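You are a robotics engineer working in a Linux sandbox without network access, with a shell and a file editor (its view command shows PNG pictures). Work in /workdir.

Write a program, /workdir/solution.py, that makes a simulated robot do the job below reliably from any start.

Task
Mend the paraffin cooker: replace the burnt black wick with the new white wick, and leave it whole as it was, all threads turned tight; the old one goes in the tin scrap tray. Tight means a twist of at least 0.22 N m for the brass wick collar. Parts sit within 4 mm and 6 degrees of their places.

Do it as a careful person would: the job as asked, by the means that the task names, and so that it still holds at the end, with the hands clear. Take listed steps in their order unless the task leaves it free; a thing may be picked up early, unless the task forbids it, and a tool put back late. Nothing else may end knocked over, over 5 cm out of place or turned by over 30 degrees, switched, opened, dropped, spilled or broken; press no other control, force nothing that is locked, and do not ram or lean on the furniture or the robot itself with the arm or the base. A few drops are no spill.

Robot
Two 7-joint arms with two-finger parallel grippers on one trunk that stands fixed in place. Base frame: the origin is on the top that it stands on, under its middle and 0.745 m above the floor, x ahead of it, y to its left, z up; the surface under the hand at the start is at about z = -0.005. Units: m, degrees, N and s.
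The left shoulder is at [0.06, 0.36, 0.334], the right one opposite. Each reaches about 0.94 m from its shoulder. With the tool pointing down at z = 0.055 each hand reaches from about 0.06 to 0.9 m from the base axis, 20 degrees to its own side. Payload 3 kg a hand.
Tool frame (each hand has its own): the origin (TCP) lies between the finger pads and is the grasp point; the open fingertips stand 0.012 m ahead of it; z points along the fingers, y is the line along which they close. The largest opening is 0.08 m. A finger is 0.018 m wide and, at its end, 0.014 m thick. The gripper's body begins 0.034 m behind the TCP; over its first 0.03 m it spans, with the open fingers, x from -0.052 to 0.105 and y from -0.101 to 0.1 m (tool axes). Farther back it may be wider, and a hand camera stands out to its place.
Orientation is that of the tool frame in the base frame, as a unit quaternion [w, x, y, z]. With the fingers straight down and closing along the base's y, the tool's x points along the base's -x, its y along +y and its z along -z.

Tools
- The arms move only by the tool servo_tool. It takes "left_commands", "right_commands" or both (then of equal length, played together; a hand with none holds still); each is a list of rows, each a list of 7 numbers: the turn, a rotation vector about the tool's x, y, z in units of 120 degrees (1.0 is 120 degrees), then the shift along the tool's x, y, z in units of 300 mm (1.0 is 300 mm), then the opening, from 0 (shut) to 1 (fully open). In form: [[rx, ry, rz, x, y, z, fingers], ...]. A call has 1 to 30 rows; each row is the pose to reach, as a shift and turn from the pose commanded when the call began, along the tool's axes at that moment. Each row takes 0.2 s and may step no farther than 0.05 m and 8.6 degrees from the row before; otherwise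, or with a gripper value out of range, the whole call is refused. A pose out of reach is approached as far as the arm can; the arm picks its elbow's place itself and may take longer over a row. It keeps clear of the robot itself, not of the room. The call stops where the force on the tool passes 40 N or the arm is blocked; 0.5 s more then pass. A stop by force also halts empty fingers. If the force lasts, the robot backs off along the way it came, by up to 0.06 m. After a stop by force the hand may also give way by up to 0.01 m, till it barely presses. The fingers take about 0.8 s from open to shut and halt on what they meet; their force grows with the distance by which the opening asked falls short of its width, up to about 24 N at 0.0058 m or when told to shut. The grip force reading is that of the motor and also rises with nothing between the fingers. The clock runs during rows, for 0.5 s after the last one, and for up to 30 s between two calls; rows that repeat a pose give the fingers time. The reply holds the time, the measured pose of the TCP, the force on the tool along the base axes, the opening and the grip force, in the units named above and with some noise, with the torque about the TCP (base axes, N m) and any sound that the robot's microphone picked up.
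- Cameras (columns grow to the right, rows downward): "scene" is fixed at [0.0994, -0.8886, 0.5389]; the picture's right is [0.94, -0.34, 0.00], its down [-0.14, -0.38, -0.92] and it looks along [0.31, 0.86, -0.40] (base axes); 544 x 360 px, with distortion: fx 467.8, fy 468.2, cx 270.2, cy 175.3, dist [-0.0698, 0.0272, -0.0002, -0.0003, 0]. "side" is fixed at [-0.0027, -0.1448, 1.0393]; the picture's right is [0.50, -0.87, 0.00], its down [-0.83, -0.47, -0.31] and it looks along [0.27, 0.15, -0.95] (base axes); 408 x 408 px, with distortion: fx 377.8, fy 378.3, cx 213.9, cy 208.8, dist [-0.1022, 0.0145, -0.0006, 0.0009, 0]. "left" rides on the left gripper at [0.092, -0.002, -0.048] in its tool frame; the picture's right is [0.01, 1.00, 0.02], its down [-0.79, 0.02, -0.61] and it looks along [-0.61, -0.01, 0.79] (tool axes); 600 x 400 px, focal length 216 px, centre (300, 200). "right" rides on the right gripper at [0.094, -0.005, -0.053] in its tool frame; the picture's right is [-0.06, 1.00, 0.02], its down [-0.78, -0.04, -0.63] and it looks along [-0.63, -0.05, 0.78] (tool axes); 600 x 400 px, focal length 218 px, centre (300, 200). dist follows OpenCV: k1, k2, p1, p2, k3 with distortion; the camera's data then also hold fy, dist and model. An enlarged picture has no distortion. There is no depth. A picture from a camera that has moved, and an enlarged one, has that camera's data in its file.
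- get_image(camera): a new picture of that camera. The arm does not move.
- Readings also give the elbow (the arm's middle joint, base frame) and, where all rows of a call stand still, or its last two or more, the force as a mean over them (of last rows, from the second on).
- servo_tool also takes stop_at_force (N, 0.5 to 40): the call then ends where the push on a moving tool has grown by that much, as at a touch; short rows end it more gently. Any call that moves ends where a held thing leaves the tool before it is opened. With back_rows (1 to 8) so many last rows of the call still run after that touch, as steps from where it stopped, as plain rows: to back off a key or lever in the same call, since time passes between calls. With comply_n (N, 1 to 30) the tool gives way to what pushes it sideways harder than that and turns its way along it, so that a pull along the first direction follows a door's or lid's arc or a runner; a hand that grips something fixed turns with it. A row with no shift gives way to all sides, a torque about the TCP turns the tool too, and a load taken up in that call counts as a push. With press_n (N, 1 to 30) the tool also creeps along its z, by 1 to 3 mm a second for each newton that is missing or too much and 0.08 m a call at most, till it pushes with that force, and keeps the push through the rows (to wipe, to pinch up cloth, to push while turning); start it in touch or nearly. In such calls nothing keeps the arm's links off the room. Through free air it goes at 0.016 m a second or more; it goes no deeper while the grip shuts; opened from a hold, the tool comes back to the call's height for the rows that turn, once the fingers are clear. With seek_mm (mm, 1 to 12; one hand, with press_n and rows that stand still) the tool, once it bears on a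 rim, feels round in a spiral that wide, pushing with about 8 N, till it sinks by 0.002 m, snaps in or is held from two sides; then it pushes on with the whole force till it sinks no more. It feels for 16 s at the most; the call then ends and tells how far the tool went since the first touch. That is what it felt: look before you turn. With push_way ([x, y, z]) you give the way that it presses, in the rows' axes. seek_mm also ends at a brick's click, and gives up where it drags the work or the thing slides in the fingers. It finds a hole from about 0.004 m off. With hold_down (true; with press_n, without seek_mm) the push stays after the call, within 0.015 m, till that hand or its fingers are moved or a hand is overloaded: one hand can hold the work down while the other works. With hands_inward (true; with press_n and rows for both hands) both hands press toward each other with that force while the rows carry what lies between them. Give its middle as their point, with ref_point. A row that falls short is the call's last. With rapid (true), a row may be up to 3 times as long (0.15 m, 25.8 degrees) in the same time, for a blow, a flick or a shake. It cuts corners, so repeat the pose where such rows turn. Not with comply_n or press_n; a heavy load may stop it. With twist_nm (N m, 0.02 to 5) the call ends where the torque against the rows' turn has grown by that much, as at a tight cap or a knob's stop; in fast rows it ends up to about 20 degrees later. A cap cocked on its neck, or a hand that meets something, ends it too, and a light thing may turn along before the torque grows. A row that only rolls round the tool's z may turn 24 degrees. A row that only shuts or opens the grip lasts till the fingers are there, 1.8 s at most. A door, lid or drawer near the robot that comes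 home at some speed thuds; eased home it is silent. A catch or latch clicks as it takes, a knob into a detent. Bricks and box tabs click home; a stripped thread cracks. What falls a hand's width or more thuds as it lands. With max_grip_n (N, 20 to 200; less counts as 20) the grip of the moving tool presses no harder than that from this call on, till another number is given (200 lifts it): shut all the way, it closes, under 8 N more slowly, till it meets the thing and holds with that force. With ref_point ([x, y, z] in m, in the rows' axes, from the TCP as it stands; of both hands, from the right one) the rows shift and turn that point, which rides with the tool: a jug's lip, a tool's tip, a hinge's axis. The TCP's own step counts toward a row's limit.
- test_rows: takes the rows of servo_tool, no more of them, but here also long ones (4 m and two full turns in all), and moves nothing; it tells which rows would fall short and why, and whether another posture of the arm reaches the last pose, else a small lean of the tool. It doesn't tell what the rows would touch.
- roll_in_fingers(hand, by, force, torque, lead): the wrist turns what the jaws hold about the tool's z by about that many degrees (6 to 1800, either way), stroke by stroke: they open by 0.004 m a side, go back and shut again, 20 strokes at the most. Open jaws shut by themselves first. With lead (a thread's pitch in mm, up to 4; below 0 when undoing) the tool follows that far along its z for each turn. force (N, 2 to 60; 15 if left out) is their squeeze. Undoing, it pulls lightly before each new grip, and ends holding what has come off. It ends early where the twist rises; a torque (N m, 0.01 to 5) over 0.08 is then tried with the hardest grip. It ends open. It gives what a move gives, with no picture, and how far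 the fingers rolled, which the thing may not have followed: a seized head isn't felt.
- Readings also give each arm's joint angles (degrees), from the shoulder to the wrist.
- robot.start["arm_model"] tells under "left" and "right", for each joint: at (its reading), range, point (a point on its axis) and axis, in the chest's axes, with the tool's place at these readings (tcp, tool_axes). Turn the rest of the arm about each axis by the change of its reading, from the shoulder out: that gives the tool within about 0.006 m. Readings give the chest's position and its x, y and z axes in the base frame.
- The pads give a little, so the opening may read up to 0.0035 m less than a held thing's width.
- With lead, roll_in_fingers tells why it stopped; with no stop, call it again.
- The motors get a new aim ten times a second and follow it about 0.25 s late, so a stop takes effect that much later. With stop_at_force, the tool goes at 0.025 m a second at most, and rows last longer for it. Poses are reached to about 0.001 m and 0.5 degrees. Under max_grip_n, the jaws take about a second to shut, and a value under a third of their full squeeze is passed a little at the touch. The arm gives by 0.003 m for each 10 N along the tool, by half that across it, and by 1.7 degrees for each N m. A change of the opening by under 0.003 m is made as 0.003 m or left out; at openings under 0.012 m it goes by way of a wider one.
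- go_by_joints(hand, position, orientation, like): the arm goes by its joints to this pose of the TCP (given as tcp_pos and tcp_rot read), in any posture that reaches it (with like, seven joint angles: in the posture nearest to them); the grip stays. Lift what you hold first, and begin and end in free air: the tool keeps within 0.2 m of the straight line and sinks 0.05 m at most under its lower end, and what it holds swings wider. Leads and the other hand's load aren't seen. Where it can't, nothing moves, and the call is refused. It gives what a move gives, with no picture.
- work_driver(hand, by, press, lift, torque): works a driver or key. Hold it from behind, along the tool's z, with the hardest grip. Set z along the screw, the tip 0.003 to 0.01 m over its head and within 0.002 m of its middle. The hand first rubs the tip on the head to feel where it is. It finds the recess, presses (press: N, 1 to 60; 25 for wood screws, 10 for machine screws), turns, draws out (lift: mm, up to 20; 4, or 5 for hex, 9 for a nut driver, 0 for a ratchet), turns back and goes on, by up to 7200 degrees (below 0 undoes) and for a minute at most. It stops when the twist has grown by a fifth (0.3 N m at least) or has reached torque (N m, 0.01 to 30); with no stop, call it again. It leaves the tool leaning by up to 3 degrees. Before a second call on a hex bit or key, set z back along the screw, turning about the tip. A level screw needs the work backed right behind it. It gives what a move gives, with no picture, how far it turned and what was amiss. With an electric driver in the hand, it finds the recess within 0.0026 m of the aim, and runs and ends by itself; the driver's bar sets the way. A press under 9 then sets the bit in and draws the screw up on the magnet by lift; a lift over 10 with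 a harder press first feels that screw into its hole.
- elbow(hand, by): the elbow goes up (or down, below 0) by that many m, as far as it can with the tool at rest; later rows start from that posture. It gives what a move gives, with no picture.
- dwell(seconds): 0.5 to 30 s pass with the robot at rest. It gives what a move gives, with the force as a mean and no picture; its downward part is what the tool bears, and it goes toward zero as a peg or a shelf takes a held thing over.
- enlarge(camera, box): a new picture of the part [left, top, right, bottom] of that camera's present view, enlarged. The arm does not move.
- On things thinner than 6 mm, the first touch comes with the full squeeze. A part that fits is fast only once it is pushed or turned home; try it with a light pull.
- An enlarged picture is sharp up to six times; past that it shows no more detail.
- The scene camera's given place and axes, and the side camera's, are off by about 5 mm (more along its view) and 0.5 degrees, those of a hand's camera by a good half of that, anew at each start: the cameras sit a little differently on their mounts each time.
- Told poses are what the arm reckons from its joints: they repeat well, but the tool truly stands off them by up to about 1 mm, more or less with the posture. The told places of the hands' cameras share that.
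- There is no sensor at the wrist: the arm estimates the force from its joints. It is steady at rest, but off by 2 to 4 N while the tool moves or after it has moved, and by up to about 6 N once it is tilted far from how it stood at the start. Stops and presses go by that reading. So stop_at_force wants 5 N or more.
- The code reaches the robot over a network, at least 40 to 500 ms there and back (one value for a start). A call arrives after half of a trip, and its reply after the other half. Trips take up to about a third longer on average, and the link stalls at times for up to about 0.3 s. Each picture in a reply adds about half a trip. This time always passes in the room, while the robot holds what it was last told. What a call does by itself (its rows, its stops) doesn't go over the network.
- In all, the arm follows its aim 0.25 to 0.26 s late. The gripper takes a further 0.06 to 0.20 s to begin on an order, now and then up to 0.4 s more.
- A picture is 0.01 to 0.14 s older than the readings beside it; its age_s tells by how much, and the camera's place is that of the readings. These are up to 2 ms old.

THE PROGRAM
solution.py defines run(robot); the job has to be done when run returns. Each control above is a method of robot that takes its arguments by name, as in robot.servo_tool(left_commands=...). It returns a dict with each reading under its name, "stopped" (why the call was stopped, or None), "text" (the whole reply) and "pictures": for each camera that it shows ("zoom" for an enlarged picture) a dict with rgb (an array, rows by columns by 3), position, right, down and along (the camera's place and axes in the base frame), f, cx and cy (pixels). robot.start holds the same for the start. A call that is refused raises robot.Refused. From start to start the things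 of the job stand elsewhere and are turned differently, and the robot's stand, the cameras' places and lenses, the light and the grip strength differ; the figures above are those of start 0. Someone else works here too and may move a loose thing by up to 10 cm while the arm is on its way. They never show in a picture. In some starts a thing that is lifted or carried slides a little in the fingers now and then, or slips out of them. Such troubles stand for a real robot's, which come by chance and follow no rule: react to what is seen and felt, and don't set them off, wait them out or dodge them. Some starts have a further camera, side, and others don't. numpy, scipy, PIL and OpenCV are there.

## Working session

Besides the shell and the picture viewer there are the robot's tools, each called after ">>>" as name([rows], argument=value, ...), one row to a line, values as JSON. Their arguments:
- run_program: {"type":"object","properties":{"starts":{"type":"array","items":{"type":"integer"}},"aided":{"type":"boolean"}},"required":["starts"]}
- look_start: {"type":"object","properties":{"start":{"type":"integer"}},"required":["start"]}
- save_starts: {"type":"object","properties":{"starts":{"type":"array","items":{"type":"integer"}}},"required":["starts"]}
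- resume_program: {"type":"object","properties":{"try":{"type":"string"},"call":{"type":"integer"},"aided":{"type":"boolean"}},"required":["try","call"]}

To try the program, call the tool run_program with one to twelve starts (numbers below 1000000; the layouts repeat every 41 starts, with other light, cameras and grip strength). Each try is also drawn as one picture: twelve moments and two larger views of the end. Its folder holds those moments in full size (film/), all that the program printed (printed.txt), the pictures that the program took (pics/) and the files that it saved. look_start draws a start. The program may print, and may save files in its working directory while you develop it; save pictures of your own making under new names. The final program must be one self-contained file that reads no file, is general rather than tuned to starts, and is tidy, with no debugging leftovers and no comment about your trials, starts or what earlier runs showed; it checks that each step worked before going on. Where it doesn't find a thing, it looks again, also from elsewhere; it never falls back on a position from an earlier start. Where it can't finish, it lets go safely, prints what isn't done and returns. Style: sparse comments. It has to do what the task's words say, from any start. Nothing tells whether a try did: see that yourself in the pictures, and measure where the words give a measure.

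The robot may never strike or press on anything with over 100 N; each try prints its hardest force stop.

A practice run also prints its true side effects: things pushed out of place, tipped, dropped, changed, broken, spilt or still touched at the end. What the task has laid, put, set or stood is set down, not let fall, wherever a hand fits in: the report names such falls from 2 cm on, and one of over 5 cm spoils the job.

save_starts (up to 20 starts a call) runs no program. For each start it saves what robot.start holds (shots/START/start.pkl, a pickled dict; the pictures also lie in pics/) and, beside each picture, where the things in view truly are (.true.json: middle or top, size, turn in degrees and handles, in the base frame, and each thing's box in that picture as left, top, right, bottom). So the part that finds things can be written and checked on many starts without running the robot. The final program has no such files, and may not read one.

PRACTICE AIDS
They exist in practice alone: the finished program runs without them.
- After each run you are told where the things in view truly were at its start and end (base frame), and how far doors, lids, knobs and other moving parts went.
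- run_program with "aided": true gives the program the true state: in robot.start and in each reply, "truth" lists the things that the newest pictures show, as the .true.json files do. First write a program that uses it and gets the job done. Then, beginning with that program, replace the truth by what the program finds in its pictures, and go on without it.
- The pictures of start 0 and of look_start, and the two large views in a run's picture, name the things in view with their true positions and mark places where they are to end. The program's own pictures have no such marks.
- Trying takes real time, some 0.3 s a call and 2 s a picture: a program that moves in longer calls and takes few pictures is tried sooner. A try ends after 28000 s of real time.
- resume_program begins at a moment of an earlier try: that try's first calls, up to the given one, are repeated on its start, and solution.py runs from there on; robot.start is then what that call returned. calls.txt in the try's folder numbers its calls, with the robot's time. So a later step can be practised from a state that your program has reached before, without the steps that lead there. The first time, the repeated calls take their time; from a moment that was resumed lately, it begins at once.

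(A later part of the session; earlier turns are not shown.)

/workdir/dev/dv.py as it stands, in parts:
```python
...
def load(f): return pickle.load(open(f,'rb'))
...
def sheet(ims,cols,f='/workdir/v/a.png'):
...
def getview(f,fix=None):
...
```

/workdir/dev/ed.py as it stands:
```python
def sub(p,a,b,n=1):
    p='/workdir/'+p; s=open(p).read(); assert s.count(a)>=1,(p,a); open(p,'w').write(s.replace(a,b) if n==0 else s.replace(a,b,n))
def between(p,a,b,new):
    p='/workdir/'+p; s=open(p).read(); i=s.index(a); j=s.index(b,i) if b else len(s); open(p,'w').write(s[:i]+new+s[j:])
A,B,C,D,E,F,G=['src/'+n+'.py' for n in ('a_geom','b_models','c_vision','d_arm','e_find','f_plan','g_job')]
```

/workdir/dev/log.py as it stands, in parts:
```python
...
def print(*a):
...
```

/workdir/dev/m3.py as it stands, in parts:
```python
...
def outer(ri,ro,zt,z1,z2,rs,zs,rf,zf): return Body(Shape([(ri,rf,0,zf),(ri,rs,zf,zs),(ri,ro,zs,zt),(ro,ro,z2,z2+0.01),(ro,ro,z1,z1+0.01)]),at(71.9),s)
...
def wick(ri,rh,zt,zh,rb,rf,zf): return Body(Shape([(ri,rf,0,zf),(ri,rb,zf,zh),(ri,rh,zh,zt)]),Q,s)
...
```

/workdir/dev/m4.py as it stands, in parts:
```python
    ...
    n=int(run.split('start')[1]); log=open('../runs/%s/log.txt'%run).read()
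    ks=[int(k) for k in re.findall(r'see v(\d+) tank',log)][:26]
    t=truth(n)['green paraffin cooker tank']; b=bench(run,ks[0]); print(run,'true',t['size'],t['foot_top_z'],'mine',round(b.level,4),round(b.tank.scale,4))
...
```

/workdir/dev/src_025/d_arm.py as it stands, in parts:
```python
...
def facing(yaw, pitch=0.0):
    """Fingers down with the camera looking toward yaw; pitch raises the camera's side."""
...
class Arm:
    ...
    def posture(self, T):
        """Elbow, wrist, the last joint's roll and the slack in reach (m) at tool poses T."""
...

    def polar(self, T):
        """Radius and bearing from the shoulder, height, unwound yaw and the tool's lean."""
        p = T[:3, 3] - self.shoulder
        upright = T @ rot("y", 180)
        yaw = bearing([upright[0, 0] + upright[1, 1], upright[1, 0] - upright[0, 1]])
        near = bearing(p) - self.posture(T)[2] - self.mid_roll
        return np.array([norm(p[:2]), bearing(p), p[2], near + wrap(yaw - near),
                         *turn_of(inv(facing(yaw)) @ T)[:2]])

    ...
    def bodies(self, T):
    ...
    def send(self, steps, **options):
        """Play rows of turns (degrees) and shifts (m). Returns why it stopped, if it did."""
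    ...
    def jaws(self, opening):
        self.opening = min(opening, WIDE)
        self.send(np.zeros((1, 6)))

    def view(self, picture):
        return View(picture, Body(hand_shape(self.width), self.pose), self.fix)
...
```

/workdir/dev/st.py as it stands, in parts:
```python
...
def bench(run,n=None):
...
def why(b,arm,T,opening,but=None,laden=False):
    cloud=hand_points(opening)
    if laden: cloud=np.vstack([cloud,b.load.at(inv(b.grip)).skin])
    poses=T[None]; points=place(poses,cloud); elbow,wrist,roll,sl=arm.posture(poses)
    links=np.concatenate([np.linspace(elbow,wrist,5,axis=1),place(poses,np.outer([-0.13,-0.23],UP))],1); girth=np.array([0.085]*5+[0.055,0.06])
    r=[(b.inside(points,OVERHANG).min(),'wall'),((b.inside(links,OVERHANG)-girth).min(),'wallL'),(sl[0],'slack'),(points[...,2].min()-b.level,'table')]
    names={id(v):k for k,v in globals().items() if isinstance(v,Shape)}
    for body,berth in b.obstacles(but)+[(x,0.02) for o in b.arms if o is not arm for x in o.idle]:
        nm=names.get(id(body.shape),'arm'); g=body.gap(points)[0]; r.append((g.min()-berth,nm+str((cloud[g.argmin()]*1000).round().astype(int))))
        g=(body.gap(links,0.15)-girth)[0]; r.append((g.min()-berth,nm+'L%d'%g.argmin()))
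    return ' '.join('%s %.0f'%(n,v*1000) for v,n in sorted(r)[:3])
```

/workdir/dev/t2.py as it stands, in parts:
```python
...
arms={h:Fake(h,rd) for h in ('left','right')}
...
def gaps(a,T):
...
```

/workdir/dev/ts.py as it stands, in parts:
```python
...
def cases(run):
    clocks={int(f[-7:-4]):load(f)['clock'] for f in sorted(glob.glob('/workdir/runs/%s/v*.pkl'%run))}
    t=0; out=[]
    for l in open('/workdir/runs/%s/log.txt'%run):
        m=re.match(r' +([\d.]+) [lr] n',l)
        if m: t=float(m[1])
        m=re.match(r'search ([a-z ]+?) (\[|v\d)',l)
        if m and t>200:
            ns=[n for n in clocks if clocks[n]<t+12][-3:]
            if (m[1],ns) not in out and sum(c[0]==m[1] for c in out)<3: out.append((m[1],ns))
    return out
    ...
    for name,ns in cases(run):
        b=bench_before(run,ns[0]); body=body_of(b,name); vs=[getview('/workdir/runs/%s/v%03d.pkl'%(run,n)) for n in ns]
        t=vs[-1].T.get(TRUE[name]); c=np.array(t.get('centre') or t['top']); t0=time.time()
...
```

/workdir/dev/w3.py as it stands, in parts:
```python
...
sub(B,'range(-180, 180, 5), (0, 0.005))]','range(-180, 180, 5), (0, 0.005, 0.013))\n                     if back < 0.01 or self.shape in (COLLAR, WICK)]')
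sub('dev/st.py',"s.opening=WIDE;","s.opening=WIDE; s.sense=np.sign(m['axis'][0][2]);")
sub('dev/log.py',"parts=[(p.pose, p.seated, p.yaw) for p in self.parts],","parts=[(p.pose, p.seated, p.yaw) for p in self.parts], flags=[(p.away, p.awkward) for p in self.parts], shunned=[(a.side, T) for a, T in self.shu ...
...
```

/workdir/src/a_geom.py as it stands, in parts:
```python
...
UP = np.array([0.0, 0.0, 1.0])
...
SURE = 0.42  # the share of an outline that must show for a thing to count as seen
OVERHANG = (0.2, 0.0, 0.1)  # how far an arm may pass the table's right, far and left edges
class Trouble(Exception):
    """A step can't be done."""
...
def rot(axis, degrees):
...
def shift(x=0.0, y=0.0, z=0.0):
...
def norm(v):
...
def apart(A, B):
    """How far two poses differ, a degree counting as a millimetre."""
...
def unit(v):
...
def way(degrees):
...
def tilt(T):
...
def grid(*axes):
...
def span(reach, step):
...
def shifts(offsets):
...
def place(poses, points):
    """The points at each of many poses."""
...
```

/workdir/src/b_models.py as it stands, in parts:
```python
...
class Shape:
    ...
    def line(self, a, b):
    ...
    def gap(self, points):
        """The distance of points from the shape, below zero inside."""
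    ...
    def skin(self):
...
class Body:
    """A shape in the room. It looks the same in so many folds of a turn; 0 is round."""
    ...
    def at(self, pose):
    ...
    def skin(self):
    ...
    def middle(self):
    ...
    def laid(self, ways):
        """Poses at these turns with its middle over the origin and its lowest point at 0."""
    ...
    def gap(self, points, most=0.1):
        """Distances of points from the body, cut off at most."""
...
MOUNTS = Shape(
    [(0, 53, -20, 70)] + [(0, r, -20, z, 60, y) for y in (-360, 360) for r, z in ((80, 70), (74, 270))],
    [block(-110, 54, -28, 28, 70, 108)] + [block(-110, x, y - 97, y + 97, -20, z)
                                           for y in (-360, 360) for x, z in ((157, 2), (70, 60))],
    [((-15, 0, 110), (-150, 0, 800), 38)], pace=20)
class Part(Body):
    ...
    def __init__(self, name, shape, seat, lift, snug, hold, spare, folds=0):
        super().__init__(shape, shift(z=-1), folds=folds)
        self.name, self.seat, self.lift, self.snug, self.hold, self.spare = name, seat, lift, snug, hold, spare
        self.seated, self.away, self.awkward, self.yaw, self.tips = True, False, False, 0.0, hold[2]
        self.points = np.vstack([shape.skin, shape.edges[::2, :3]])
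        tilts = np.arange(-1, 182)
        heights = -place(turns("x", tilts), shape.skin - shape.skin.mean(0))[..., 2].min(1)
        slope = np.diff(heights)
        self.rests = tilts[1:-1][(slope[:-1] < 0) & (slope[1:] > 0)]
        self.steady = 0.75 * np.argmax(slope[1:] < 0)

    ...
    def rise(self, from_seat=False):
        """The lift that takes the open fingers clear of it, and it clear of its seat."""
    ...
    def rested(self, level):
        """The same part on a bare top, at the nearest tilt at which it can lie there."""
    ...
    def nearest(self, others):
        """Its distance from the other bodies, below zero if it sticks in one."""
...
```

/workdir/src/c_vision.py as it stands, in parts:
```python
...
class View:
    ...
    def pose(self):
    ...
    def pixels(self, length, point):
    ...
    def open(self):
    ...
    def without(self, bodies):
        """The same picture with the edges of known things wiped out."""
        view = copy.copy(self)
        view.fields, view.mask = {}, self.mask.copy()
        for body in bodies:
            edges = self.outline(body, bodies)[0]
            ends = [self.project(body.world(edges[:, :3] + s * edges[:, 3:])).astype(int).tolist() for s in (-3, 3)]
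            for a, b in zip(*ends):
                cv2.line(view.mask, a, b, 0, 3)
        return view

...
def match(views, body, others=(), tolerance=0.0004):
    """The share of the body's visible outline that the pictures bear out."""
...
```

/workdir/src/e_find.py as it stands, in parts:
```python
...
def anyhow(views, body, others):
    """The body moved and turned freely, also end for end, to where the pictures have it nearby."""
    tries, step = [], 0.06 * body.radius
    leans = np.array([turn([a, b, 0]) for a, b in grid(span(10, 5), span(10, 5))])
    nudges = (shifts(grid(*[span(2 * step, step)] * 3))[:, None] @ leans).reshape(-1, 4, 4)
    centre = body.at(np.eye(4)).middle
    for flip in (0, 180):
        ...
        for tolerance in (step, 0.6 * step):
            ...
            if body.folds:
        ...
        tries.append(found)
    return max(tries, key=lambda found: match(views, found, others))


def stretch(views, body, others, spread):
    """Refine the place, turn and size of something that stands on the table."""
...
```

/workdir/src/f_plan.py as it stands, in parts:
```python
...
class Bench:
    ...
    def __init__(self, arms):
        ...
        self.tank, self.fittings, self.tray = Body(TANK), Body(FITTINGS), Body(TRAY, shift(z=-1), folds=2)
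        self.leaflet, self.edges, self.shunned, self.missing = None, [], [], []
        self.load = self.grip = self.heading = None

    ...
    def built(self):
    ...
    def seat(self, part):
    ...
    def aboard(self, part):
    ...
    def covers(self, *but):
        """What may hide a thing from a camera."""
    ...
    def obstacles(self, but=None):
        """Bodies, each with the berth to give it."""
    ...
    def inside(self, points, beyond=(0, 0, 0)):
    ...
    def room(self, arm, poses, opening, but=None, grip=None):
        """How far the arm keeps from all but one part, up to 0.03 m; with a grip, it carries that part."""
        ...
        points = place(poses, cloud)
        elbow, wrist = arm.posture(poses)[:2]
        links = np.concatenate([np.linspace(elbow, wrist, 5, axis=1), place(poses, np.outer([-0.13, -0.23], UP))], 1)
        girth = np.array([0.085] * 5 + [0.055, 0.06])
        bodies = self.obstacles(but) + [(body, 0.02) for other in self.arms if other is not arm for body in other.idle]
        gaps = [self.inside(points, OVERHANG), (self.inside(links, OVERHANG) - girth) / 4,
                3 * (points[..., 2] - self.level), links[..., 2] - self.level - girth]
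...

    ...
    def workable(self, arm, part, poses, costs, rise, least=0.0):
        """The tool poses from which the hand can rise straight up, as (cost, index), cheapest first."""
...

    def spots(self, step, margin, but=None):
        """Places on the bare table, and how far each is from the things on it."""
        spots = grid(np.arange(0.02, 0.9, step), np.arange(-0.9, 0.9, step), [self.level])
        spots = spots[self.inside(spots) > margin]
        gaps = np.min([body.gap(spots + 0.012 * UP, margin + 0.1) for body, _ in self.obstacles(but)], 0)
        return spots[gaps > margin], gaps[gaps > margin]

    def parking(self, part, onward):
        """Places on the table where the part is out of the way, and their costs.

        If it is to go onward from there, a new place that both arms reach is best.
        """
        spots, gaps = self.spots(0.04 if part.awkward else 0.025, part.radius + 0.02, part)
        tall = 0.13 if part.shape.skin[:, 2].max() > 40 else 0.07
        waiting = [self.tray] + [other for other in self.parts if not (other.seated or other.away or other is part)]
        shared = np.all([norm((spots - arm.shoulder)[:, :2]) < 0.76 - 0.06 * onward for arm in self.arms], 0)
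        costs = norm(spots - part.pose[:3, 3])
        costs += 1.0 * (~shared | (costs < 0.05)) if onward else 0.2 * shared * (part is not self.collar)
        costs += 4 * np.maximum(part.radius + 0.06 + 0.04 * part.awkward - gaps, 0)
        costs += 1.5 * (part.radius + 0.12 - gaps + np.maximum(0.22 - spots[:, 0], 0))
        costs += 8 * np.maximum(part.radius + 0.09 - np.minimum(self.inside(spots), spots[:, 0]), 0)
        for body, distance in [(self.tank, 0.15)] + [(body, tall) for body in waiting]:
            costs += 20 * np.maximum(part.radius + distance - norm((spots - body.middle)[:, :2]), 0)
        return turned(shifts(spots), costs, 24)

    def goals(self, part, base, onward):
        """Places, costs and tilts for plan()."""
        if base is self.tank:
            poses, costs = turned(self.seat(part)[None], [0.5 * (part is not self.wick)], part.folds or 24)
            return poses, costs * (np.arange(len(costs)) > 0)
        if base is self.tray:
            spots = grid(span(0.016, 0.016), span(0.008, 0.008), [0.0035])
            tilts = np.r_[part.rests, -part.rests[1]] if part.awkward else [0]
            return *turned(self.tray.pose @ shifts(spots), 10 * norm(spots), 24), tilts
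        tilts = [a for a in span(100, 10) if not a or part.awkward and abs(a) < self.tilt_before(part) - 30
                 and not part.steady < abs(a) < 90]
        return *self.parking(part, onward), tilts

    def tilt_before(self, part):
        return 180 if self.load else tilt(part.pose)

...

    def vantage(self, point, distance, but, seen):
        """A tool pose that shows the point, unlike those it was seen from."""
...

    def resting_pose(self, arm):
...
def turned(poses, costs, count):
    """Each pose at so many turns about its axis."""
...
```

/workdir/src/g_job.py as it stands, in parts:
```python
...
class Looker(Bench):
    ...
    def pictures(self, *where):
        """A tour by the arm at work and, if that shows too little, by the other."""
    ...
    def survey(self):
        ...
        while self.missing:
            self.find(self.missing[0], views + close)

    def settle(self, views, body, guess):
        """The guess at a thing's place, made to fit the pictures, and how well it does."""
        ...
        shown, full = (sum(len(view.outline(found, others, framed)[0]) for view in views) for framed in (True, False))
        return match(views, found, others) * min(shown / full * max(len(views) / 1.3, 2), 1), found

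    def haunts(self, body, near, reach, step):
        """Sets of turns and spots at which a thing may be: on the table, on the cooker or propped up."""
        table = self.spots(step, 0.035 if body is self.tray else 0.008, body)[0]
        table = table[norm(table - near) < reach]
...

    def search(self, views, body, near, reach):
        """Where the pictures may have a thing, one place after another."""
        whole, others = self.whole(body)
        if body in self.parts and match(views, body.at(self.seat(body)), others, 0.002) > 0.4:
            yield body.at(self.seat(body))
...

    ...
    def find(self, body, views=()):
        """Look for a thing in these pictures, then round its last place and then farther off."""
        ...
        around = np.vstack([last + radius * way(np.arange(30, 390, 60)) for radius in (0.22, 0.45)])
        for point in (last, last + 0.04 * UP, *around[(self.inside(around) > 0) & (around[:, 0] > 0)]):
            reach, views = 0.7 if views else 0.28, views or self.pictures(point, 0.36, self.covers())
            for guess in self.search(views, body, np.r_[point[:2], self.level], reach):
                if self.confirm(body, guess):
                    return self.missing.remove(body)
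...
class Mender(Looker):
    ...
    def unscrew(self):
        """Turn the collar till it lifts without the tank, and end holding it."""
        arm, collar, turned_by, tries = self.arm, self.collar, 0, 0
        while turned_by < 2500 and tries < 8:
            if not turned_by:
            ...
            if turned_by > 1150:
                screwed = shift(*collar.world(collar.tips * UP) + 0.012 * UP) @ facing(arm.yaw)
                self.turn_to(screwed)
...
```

```bash
cd /workdir/dev && export OMP_NUM_THREADS=1 && cat > e.py <<'E'
from ed import *
sub(C,"cv2.line(view.mask, a, b, 0, 3)","cv2.line(view.mask, a, b, 0, int(np.clip(self.pixels(0.002, body.middle), 3, 7)))")
E
python3 e.py; cat > t5.py <<'E'
from ts import *
for run in sys.argv[1:]:
    L=open('/workdir/runs/%s/log.txt'%run).read().split('\n== ')[1:8]; row=[]
    for k,txt in enumerate(L):
        m=re.search(r'see v(\d+) tank',txt)
        if not m: continue
        n=int(m[1]); b=bench(run,n); v=getview('/workdir/runs/%s/v%03d.pkl'%(run,n))
        top=b.built[2]; prev=b.parts[b.parts.index(top)-1]
        for p,tag in ((top,'+'),(prev,'-')):
            if p in (b.wick,b.stand): continue
            o=b.covers(p); w=v.without(o); g=p.at(b.seat(p))
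            m1,f1=b.settle([v],p,g)
            row.append('%s%s %.2f/%.2f/%d'%(tag,p.name[:3],m1,match([w],f1,o),1000*apart(g.pose,f1.pose)))
    print(run,' '.join(sorted(row)),flush=True)
E
python3 t5.py 025_start10 025_start14 025_start23 025_start36 > /tmp/a.txt 2>&1 & cd /workdir/dev; OMP_NUM_THREADS=1 python3 t5.py 025_start21 025_start16 022_start0 022_start6  > /tmp/b.txt 2>&1; wait; cat /tmp/a.txt /tmp/b.txt
```

```text
025_start10 +cas 0.81/0.64/0 +col 0.88/0.63/1 +fla 0.67/0.31/2 +inn 0.91/0.61/1 +out 0.67/0.51/2 -cas 0.00/0.18/191 -fla 0.80/0.14/207 -inn 0.38/0.07/215 -out 0.00/0.09/75
025_start14 +cas 0.93/0.65/0 +col 0.86/0.64/1 +fla 0.76/0.33/4 +inn 0.91/0.63/1 +out 0.72/0.56/1 -cas 0.00/0.33/89 -fla 0.89/0.06/206 -inn 0.33/0.14/237 -out 0.00/0.08/79
025_start23 +cas 0.87/0.69/11 +col 0.72/0.53/1 +fla 0.73/0.39/1 +inn 0.88/0.63/1 +out 0.69/0.51/0 -cas 0.00/0.00/189 -fla 0.83/0.13/213 -inn 0.35/0.08/238 -out 0.00/0.02/72
025_start36 +cas 0.92/0.63/1 +col 0.76/0.57/1 +fla 0.81/0.37/2 +inn 0.85/0.59/1 +out 0.71/0.55/0 -cas 0.00/0.00/220 -fla 0.84/0.18/205 -inn 0.46/0.17/225 -out 0.00/-0.00/75
025_start21 +cas 0.89/0.68/1 +col 0.87/0.61/1 +fla 0.76/0.29/1 +inn 0.81/0.51/2 +out 0.74/0.53/0 -cas 0.00/0.00/226 -fla 0.86/0.20/206 -inn 0.47/-0.01/14 -out 0.00/0.21/188
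025_start16 +cas 0.94/0.73/250 +col 0.74/0.54/1 +fla 0.83/0.37/4 +inn 0.83/0.56/2 +out 0.70/0.52/1 -cas 0.00/0.00/227 -fla 0.00/0.00/299 -inn 0.38/0.04/233 -out 0.00/0.26/189
022_start0 +cas 0.86/0.67/1 +col 0.79/0.61/1 +fla 0.70/0.29/6 +inn 0.86/0.54/0 +out 0.51/0.40/10 -cas 0.00/0.00/217 -fla 0.75/0.04/206 -inn 0.36/0.01/232 -out 0.00/0.01/189
022_start6 +cas 0.92/0.74/243 +col 0.84/0.64/1 +fla 0.76/0.36/0 +inn 0.84/0.54/1 +out 0.74/0.59/1 -cas 0.00/0.32/190 -fla 0.80/0.07/207 -inn 0.38/0.06/220 -out 0.00/0.17/189
```

```bash
cd /workdir/dev && export OMP_NUM_THREADS=1 && cat > e.py <<'E'
from ed import *
sub(G,'''        return match(views, found, others) * min(shown / full * max(len(views) / 1.3, 2), 1), found
''','''        mark = min(match(views, found, others), match([view.without(others) for view in views], found, others) + 0.18)
        return mark * min(shown / full * max(len(views) / 1.3, 2), 1), found
''')
sub(G,"if body in self.parts and match(views, body.at(self.seat(body)), others, 0.002) > 0.4:","if body in self.parts and self.aboard(body) and match(views, body.at(self.seat(body)), others, 0.002) > SURE:")
sub(G,'''        for point in (last, last + 0.04 * UP, *around[(self.inside(around) > 0) & (around[:, 0] > 0)]):
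            reach, views = 0.7 if views else 0.28, views or self.pictures(point, 0.36, self.covers())
            for guess in self.search(views, body, np.r_[point[:2], self.level], reach):
''','''        around = around[(self.inside(around) > 0) & (around[:, 0] > 0)]
        for point, distance in [(last, 0.7)] * bool(views) + [(last, 0.27), (last, 0.38)] + [(p, 0.3) for p in around]:
            for guess in self.search(views or self.pictures(point, distance, self.covers()), body, point, 0.8 * distance):
''')
sub(E,"    return max(tries, key=lambda found: match(views, found, others))\n\n\ndef stretch","    return max(tries, key=lambda found: match(views, found, others) + 0.01 * found.pose[2, 2])\n\n\ndef stretch")
# links
sub(D,'''    def polar(self, T):''','''    def links(self, poses):
        """Centres and radii of balls that cover the forearm, which bulges to its left, and the wrist."""
        elbow, wrist = self.posture(poses)[:2]
        flange, along = place(poses, np.outer([-0.13, -0.23, -self.HAND], UP)), poses[:, :3, 2]
        fore = np.linspace(elbow, wrist, 5, axis=1)
        bulge = fore[:, 3:] + 0.05 * unit(np.cross(flange[:, 2] - wrist, along))[:, None]
        return np.concatenate([fore, bulge, flange[:, :2]], 1), np.array([0.085] * 7 + [0.055, 0.06])

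    def polar(self, T):''')
between(F,"        elbow, wrist = arm.posture(poses)[:2]\n        links","        bodies = self.obstacles(but) +","        links, girth = arm.links(poses)\n")
sub(F,"(self.inside(links, OVERHANG) - girth) / 4,","(self.inside(links, OVERHANG) - girth) / 2,")
sub('dev/st.py',"links=np.concatenate([np.linspace(elbow,wrist,5,axis=1),place(poses,np.outer([-0.13,-0.23],UP))],1); girth=np.array([0.085]*5+[0.055,0.06])","links,girth=arm.links(poses)")
sub(D,'''        self.send(np.zeros((1, 6)))

    def view''','''        if self.send(np.zeros((1, 6))):
            self.send(np.zeros((1, 6)))

    def view''')
sub(G,"        arm, collar, turned_by, tries = self.arm, self.collar, 0, 0\n","        arm, collar, yaw, turned_by, tries = self.arm, self.collar, self.arm.yaw, 0, 0\n")
sub(G,"+ 0.012 * UP) @ facing(arm.yaw)","+ 0.012 * UP) @ facing(yaw)")
E
python3 e.py; cat > t2b.py <<'E'
from t2 import *
bad=[];ok=[]
for side,poses,t in out:
    m=re.search(r'\(row (\d+): ([^;]*);',t); a=arms[side]
    k=int(m[1])-1 if m else 30
    f=lambda T:(lambda g:min(g[0]-0.008,g[1]-0.008,g[2]-0.02,g[3]-0.02))(gaps(a,T))
    if m and k>9: bad.append(f(poses[k]))
    if not m: ok.append(min(f(T) for T in poses[9::4]))
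print(np.sort(bad)[::-1][:12]*1000); print(np.percentile(ok,[1,5,10,20,30,50])*1000)
b=bench('025_start22',42); print(why(b,b.arm,b.arm.pose,0.022,b.load))
b=bench('025_start36',54); print(why(b,b.arm,b.arm.pose,0.053,b.load))
E
python3 t2b.py
```

```text
[ 18.9773   6.0683  -0.3286  -2.7388  -3.6904  -5.6699  -5.7787  -6.0223  -7.9685  -9.5457 -11.7044 -11.7165]
[-55.2794 -37.591  -24.3806 -12.0035   2.6103  31.2244]
LEAFLETL6 -19 LEAFLET[ 33 103 -34] 26 HANDL0 45
armL6 -35 MOUNTS[113  16 -37] -5 TRAY[ -9 -40  12] 30
```

```bash
cd /workdir/dev && export OMP_NUM_THREADS=1 && cat > e.py <<'E'
from ed import *
between(F,'    def spots(self','    def vantage','''    def spots(self, step, margin, but=None):
        """Places on the bare table, and how far each is from the things on it."""
        spots = grid(np.arange(0.02, 0.9, step), np.arange(-0.9, 0.9, step), [self.level])
        spots = spots[self.inside(spots) > margin]
        gaps = np.min([body.gap(spots + 0.012 * UP, margin + 0.2) for body, _ in self.obstacles(but)], 0)
        return spots[gaps > margin], gaps[gaps > margin]

    def finishers(self, part, base):
        """The arms that could put the part on its base from an ordinary grip."""
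        there = part.at(self.seat(part) if base is self.tank else shift(z=0.004) @ base.pose)
        there.awkward = False
        grips, dislike = there.grips()
        return [arm for arm in self.arms if any(self.workable(arm, part, there.pose @ grips, dislike, there.rise(True)))]

    def parking(self, part, onward):
        """Places on the table where the part has room round it, and their costs.

        If it is to go onward to a base, a new place in easy reach of an arm that gets there is best.
        """
        spots, gaps = self.spots(0.04 if part.awkward else 0.025, part.radius + 0.02, part)
        gaps = np.minimum(gaps, self.inside(spots, (1, 0, 0.1))) - part.radius
        tall = 0.13 if part.shape.skin[:, 2].max() > 40 else 0.07
        waiting = [self.tray] + [other for other in self.parts if not (other.seated or other.away or other is part)]
        costs = 0.6 * norm(spots - part.pose[:3, 3]) + 4 * np.maximum(0.06 - gaps, 0)
        costs += (0.2 - gaps) * (5 if part.steady < 20 or part.awkward else 1.5)
        costs += 1.5 * np.maximum(0.22 - spots[:, 0], 0)
        costs += 8 * np.maximum(part.radius + 0.09 - np.minimum(self.inside(spots), spots[:, 0]), 0)
        for body, distance in [(self.tank, 0.15)] + [(body, tall) for body in waiting]:
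            costs += 20 * np.maximum(part.radius + distance - norm((spots - body.middle)[:, :2]), 0)
        if onward:
            easy = [abs(norm((spots - arm.shoulder)[:, :2]) - 0.53) < 0.16 for arm in self.finishers(part, onward)]
            costs += 1.5 * ~np.any(easy, 0) + sum(norm((spots - place)[:, :2]) < 0.05 for place in part.places)
        return turned(shifts(spots), costs, 24)

    def goals(self, part, base, onward):
        """Places, costs and tilts for plan()."""
        if base is self.tank:
            poses, costs = turned(self.seat(part)[None], [0.5 * (part is not self.wick)], part.folds or 24)
            return poses, costs * (np.arange(len(costs)) > 0)
        if base is self.tray:
            spots = grid(span(0.016, 0.016), span(0.008, 0.008), [0.0035])
            tilts = np.r_[part.rests, -part.rests[1]] if part.awkward else [0]
            return *turned(self.tray.pose @ shifts(spots), 10 * norm(spots), 24), tilts
        tilts = [a for a in span(40, 10) if abs(a) < part.steady] + [part.rests[1], -part.rests[1]]
        return *self.parking(part, onward), tilts if part.awkward else [0]

    def choose(self, part, base):
        """A move that takes the part to its base; else one that rights it, hands it on or frees it."""
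        moves = [(part, target, awkward) for target in [base] * bool(base) + [None] for awkward in (False, True)]
        moves += [(other, None, False) for other in sorted(self.parts[:6], key=lambda p: norm(p.middle - part.middle))
                  if other.away and other is not part and norm(other.middle - part.middle) < other.radius + 0.13]
        for mover, target, awkward in moves:
            if self.load and (mover, awkward) != (self.load, self.load.awkward) or awkward and target and part is self.collar:
                continue
            mover.awkward, part.away = awkward, False
            plan = self.plan(mover, *self.goals(mover, target, base if mover is part else None))
            if plan:
                mover.places += [plan[2][:3, 3]] * (target is None)
                return mover, target, *plan
        raise Trouble(f"no hand can move the {part.name}")

''')
sub(B,"        self.points = np.vstack","        self.places, self.points = [], np.vstack")
E
python3 e.py; cat > tp.py <<'E'
# planner harness: teleporting simulation with disturbances
from st import *
RUNS='021_start0 021_start1 021_start2 024_start3 021_start4 021_start5 022_start6 022_start7 021_start8 022_start9 025_start10 025_start11 024_start12 025_start14 022_start15 025_start16 025_start21 025_start22 025_start23 025_start36'.split()
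def fresh(run):
    fs=sorted(glob.glob('/workdir/runs/%s/s*.pkl'%run))
    for f in fs:
        b=bench(run,int(f[-7:-4]))
        if b.wick.pose[2,3]>-0.5 and b.tray.pose[2,3]>-0.5 and tilt(b.wick.pose)<0.1 and b.wick.nearest(b.covers(b.wick))>-0.002: break
    b.wick.pose=b.wick.rested(b.level).pose
    for a in b.arms: a.idle=a.bodies(shift(*a.shoulder+[0.2,0.22*np.sign(a.shoulder[1]),0.26])@facing(0))
    for a in b.arms: a.idle=a.bodies(b.resting_pose(a))
    return b
def step(b,part,base):
    m,t,arm,grip,goal=b.choose(part,base); b.arm=arm
    m.seated,m.away=t is b.tank,t is (b.tray if m is b.burnt else None); m.pose=b.seat(m) if m.seated else goal
    if t is None: m.pose=m.rested(b.level).pose
    return '%s%s%s%d'%('' if m is part else m.name[:3]+':',arm.side[0].upper() if m.awkward else arm.side[0],'>' if t else '_',round(tilt(goal))),m is part and t is base and (base is not None or tilt(m.pose)<1)
def bring(b,part,base,most=6):
    s=[]
    try:
        for _ in range(most):
            x,done=step(b,part,base); s.append(x)
            if done: return ''.join(s),True
    except Trouble: s.append('!')
    return ''.join(s)+'FAIL',False
def save(b): return [(p.pose,p.seated,p.away,p.awkward,list(p.places)) for p in b.parts],b.arm
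def restore(b,s):
    for p,x in zip(b.parts,s[0]): p.pose,p.seated,p.away,p.awkward=x[:4]; p.places=list(x[4])
    b.arm=s[1]
def disturb(b,p,rng,tl=0,far=0.1):
    for _ in range(200):
        T=shift(*p.middle[:2],b.level)@shift(*rng.uniform(0.04,far)*way(rng.uniform(0,360)))@p.laid((rot('z',rng.uniform(0,360))@rot('x',tl)@rot('z',45 if p is b.stand else 35))[None])[0]
        q=p.at(T)
        if q.nearest([x.solid if x in b.parts else x for x in b.covers(p)])>0.008 and b.inside(q.skin).min()>0.005: p.pose=T; return
if __name__=='__main__':
    rng=np.random.default_rng(1)
    for run in RUNS[int(sys.argv[1])::int(sys.argv[2])]:
        b=fresh(run); t0=time.time(); out=[]
        for p in b.parts[:6]: out.append(bring(b,p,None)[0])
        gaps=[round(100*min(x.gap(p.middle[None],0.4)[0] for x,_ in b.obstacles(p))) for p in b.parts[:6]]
        out.append(bring(b,b.burnt,b.tray)[0]); out=[''.join(o[0] if len(o)==3 else o for o in out),str(gaps),'%.0fs'%(time.time()-t0)]
        for p in [b.wick]+b.parts[5::-1]:
            s=save(b); r=[]
            for k in range(3 if p.steady<20 else 2):
                disturb(b,p,rng,90*(p.steady<20)); r.append(bring(b,p,b.tank)[0]); restore(b,s)
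            r.append(bring(b,p,b.tank)[0]); r=[x for x in r if x not in ('l>0','r>0')]
            p.seated,p.away,p.pose=True,False,b.seat(p)
            if r: out.append(p.name[:3]+' '+','.join(r))
        print(run[9:],' '.join(out),'%.0fs'%(time.time()-t0),flush=True)
E
timeout 560 python3 tp.py 0 2 > /tmp/a.txt 2>&1 & cd /workdir/dev; OMP_NUM_THREADS=1 timeout 560 python3 tp.py 1 2  > /tmp/b.txt 2>&1; wait; cat /tmp/a.txt /tmp/b.txt
```

```text
0 rrrrrlr [23, 9, 13, 10, 16, 13] 10s inn R>0,R>0,!FAIL 81s
2 rrrrrlr [17, 10, 11, 11, 19, 10] 9s col !FAIL,L_0l>0 inn R_90R>0,R_90R>0,R>0 62s
4 rrrrlll [16, 10, 13, 11, 8, 8] 10s col L_0l>0 inn L>0,R>0,L>0 66s
6 rrrrlll [19, 11, 13, 9, 18, 16] 8s inn L>0,L>0,L>0 50s
8 rlrllll [22, 9, 11, 10, 13, 12] 9s inn R>0,L>0,L>0 60s
10 rrrlrll [18, 12, 12, 20, 24, 8] 9s inn R>0,R>0,R>0 64s
12 lllrrll [15, 14, 18, 17, 21, 7] 9s inn R>0,R>0,R>0 56s
15 rrrrrlr [17, 9, 12, 11, 22, 9] 9s inn R>0,R>0,R>0 49s
1 rrlllll [17, 10, 19, 10, 18, 8] 9s inn L>0,L>0,L_90L>0 56s
3 R_89!FAILlllrlr [20, 9, 12, 13, 21, 12] 14s col !FAIL inn R_90R>0,R_90R>0,R>0 pot !FAIL 90s
5 llrrrlr [22, 8, 14, 12, 22, 7] 7s col r_0r_0r_0r_0l>0 inn R>0,R>0,R>0 47s
7 llrrrll [16, 9, 15, 13, 14, 9] 15s col pot:l_0!FAIL inn !FAIL,R>0,!FAIL 55s
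9 lllrrll [17, 9, 12, 11, 19, 10] 12s inn R>0,R>0,R>0 75s
11 rlrllll [18, 9, 13, 8, 9, 6] 15s new !FAIL inn fla:r_0fla:r_0fla:r_0fla:r_0fla:r_0fla:r_0FAIL,R_90L_90L_90L_90L_90L_90FAIL,L_90L_90L_90L_90L_90L_90FAIL cas r_0r_0r_0r>0 126s
14 rllllll [22, 10, 11, 11, 18, 9] 8s col L_0l>0 inn L>0,L>0,!FAIL out L>0 48s
```

```bash
cd /workdir/dev && export OMP_NUM_THREADS=1 && cat >> st.py <<'E'
def topmap(b,txt='',k=330,mark=None):
    im=np.full((int(0.95*k),int(1.8*k),3),255,'u1'); P=lambda p:np.stack([(0.9-p[...,1])*k,(0.85-p[...,0])*k],-1).astype(np.int32)
    g=grid(np.arange(-0.1,0.85,0.003),np.arange(-0.89,0.9,0.003),[0]); u=P(g[b.inside(g)>0]); im[u[:,1].clip(0,im.shape[0]-1),u[:,0]]=225
    for x in (Body(MOUNTS),b.leaflet):
        for z,c in ((0.2,190),(0.1,170),(0.005,130)):
            u=P(g[x.gap(g+(b.level+z)*UP)<0]); im[u[:,1].clip(0,im.shape[0]-1),u[:,0]]=c
    for x in [b.tank,b.tray]+b.parts:
        h=cv2.convexHull(P(x.skin)); cv2.polylines(im,[h],True,(0,0,255) if x is mark else (0,90,0),1+(x is mark))
        if x in b.parts and not x.seated: cv2.putText(im,x.name[:2],tuple(P(x.middle)+[-7,4]),0,0.35,(160,0,0),1)
    cv2.putText(im,txt,(4,14),0,0.5,(0,0,0),1); cv2.rectangle(im,(0,0),im.shape[1::-1],(0,0,0),1); return im
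E
cat > t6.py <<'E'
from tp import *
ims=[]
for run in [RUNS[k] for k in (0,2,3,4,5,7,11,13,15)]:
    b=fresh(run)
    s=' '.join(bring(b,p,None)[0] for p in b.parts[:6]); ims.append(topmap(b,run+' '+s))
sheet(ims,3)
E
python3 t6.py
```

```text
(no output)
```

View /workdir/v/a.png

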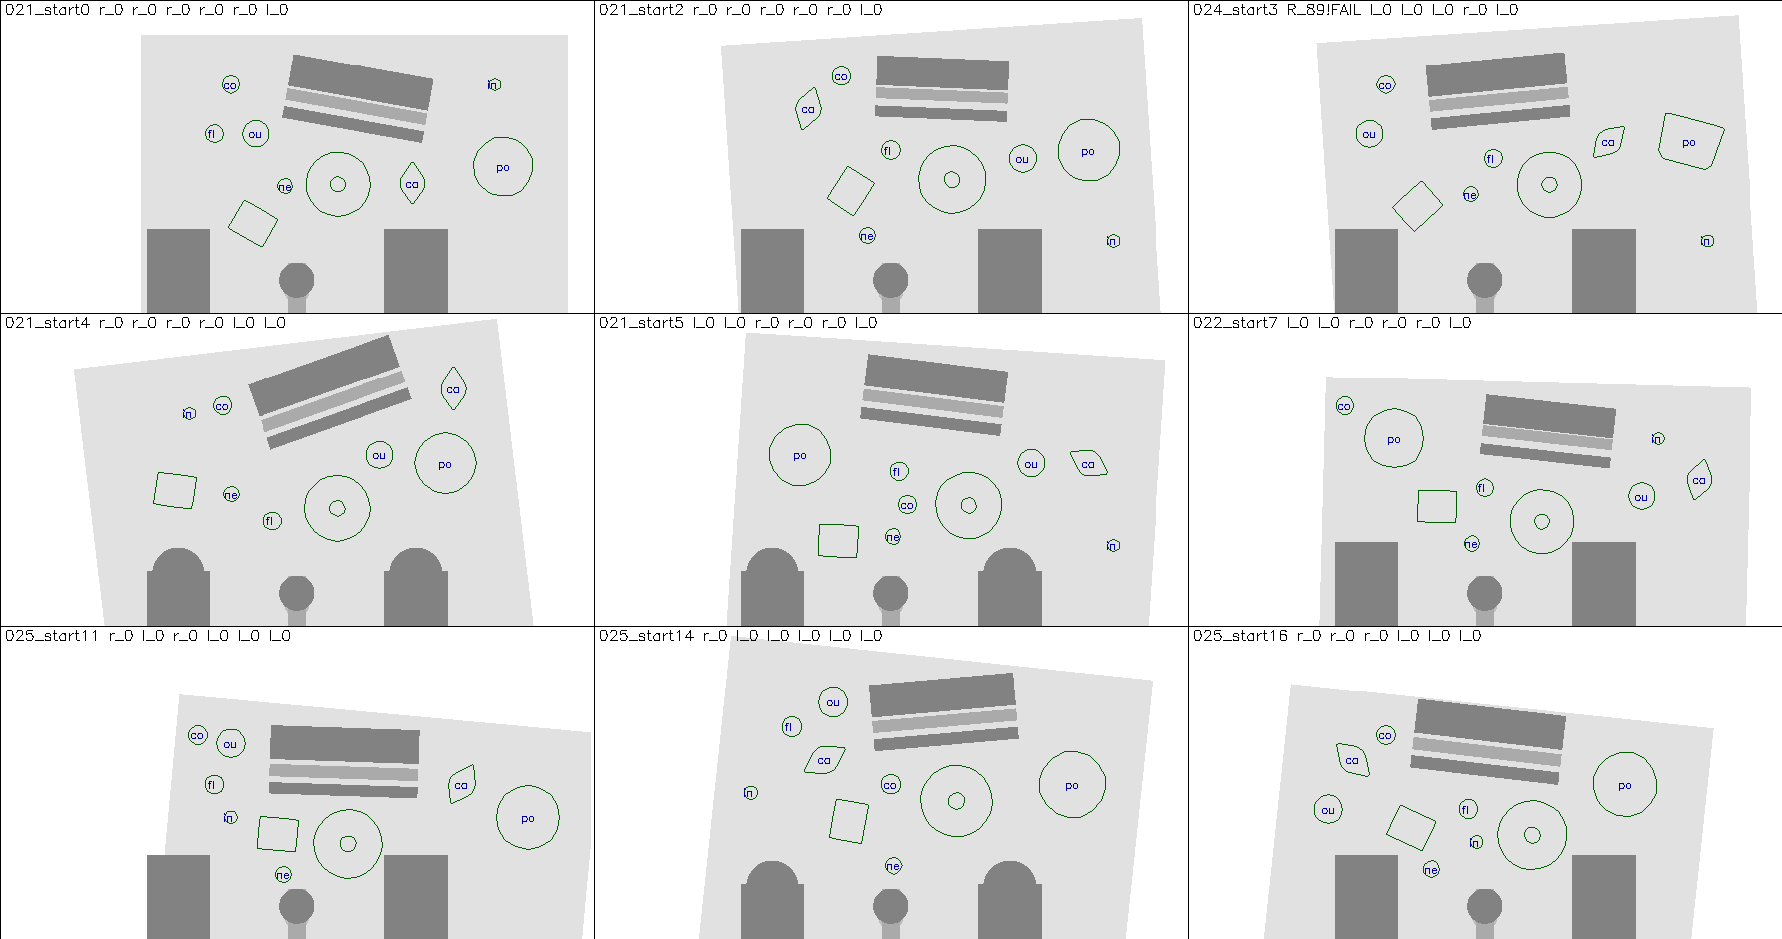

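```bash
cd /workdir/dev && export OMP_NUM_THREADS=1 && cat > e.py <<'E'
from ed import *
sub(F,'''        tilts = [a for a in span(40, 10) if abs(a) < part.steady] + [part.rests[1], -part.rests[1]]
''','''        tilts = [a for a in span(40, 10) if abs(a) < part.steady]
        tilts += [part.rests[1], -part.rests[1]] * (tilt(part.pose) > 45)
''')
sub(F,'''        waiting = [self.tray] + [other for other in self.parts if not (other.seated or other.away or other is part)]
''','''        waiting = [self.tray] + [other for other in self.parts if not (other.seated or other.away or other is part)]
''')
sub(F,'''        if onward:
            easy''','''        for other, place in self.booked.items():
            if other is not part and (other.away or self.burnt.seated):
                costs += 4 * np.maximum(part.radius + tall + 0.08 - norm(spots - place), 0)
        if onward:
            easy''')
sub(F,'''    def goals(self''','''    def book(self):
        """Keep good places for the collar and the inner sleeve, which come off last and need the most room."""
        for part in self.parts[:6]:
            part.pose = shift(z=-1)
        for part in self.parts[5:3:-1]:
            part.pose = self.seat(part)
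            part.pose = self.choose(part, None)[-1]
            self.booked[part] = part.pose[:3, 3]
        for part in self.parts[:6]:
            part.pose = self.seat(part)

    def goals(self''')
sub(F,"self.leaflet, self.edges, self.shunned, self.missing = None, [], [], []","self.leaflet, self.edges, self.shunned, self.missing, self.booked = None, [], [], [], {}")
sub(G,'''            self.find(self.missing[0], views + close)
''','''            self.find(self.missing[0], views + close)
        self.book()
''')
sub('dev/tp.py',"    return b\n","    b.shunned=[]; b.load=b.grip=None\n    for p in b.parts[:7]: p.seated,p.away,p.awkward,p.pose=True,False,False,b.seat(p)\n    b.book(); return b\n")
E
python3 e.py; python3 t6.py
```

```text
(no output)
```

View /workdir/v/a.png

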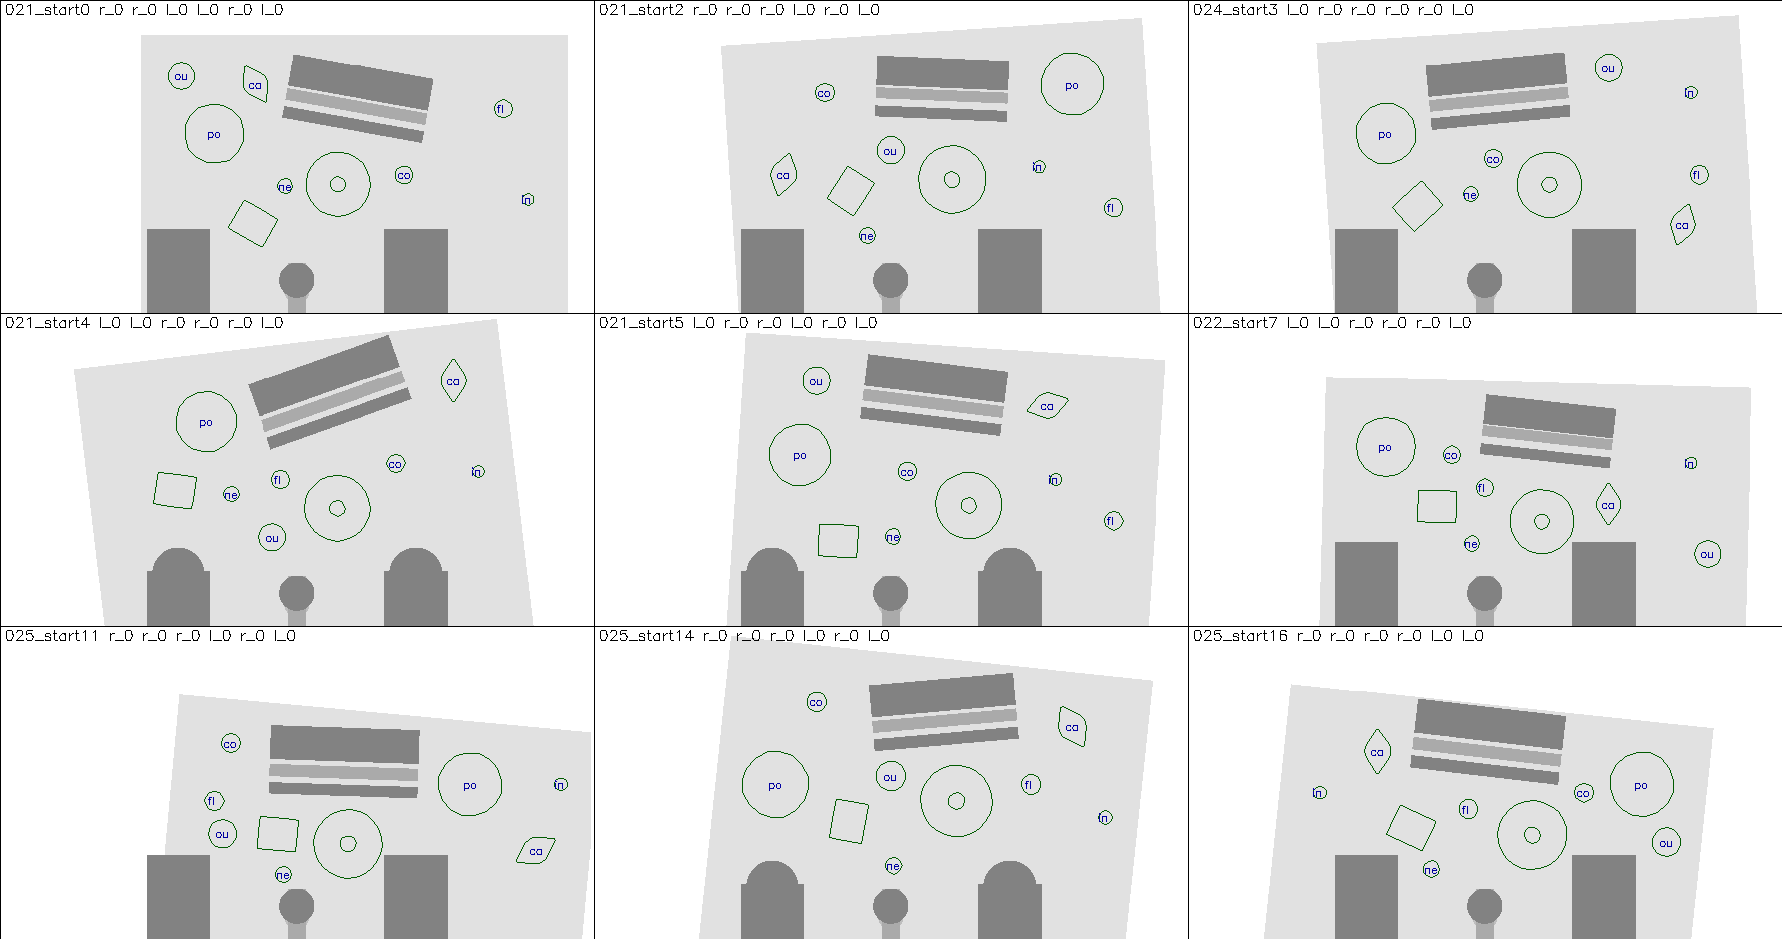

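```bash
cd /workdir/dev && export OMP_NUM_THREADS=1 && cat > e.py <<'E'
from ed import *
between(F,"        spots, gaps = self.spots(0.04 if part.awkward","        if onward:\n            easy",'''        spots = self.spots(0.04 if part.awkward else 0.025, part.radius + 0.02, part)
        tall, low = 0.13 if part.shape.skin[:, 2].max() > 40 else 0.07, part.awkward or part in self.parts[4:]

        def short(distance, gaps):
            return np.maximum(part.radius + distance - gaps, 0)

        fixed = [body.gap(spots + 0.012 * UP, 0.3) for body in self.covers(*self.parts)]
        costs = 0.3 * norm(spots - part.pose[:3, 3]) + 1.5 * np.maximum(0.22 - spots[:, 0], 0)
        costs += (1.5 + 3.5 * low) * short(0.17, np.min(fixed + [self.inside(spots, (1, 0, 0.05))], 0))
        costs += 8 * short(0.09, np.minimum(self.inside(spots), spots[:, 0]))
        costs += 20 * short(0.15, norm(spots - self.tank.pose[:3, 3]))
        for other in {self.tray, *self.parts} - {part, *self.built}:
            gaps = norm((spots - other.middle)[:, :2])
            costs += 2 * short(0.13, gaps - other.radius) + 4 * short(0.05, gaps - other.radius)
            costs += 20 * short(tall, gaps) * (other is self.tray or not other.away)
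        for other, place in self.booked.items():
            costs += 4 * short(tall + 0.07, norm(spots - place)) * (other is not part and self.burnt.seated)
''')
sub(F,'''        """Places on the bare table, and how far each is from the things on it."""''','''        """Places on the bare table."""''')
sub(F,'''        gaps = np.min([body.gap(spots + 0.012 * UP, margin + 0.2) for body, _ in self.obstacles(but)], 0)
        return spots[gaps > margin], gaps[gaps > margin]
''','''        return spots[np.min([body.gap(spots + 0.012 * UP, 0.2) for body, _ in self.obstacles(but)], 0) > margin]
''')
sub(G,"else 0.008, body)[0]","else 0.008, body)")
sub('dev/tp.py','''r.append(bring(b,p,b.tank)[0]); restore(b,s)''','''s2=save(b); r.append(bring(b,p,b.tank,4)[0])
                if 'FAIL' in r[-1]: restore(b,s2); pickle.dump((run,s2[0],b.parts.index(p),r[-1]),open('/tmp/fail_%s_%s%d.pkl'%(run[9:],p.name[:3],k),'wb'))
                restore(b,s)''')
sub('dev/tp.py','range(3 if p.steady<20 else 2)','range(5 if p in (b.wick,b.collar) else 3 if p.steady<20 else 2)')
sub('dev/tp.py',"not in ('l>0','r>0')","not in ('l>0','r>0','L>0','R>0')")
E
python3 e.py; rm -f /tmp/fail_*; timeout 1500 python3 tp.py 0 2 > /tmp/a.txt 2>&1 & cd /workdir/dev; OMP_NUM_THREADS=1 timeout 1500 python3 tp.py 1 2  > /tmp/b.txt 2>&1; wait; cat /tmp/a.txt /tmp/b.txt
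```

```text
Still running in the background as job /tmp/bash_jobs.1000/26a9297f87f2 (pid 7290).
```

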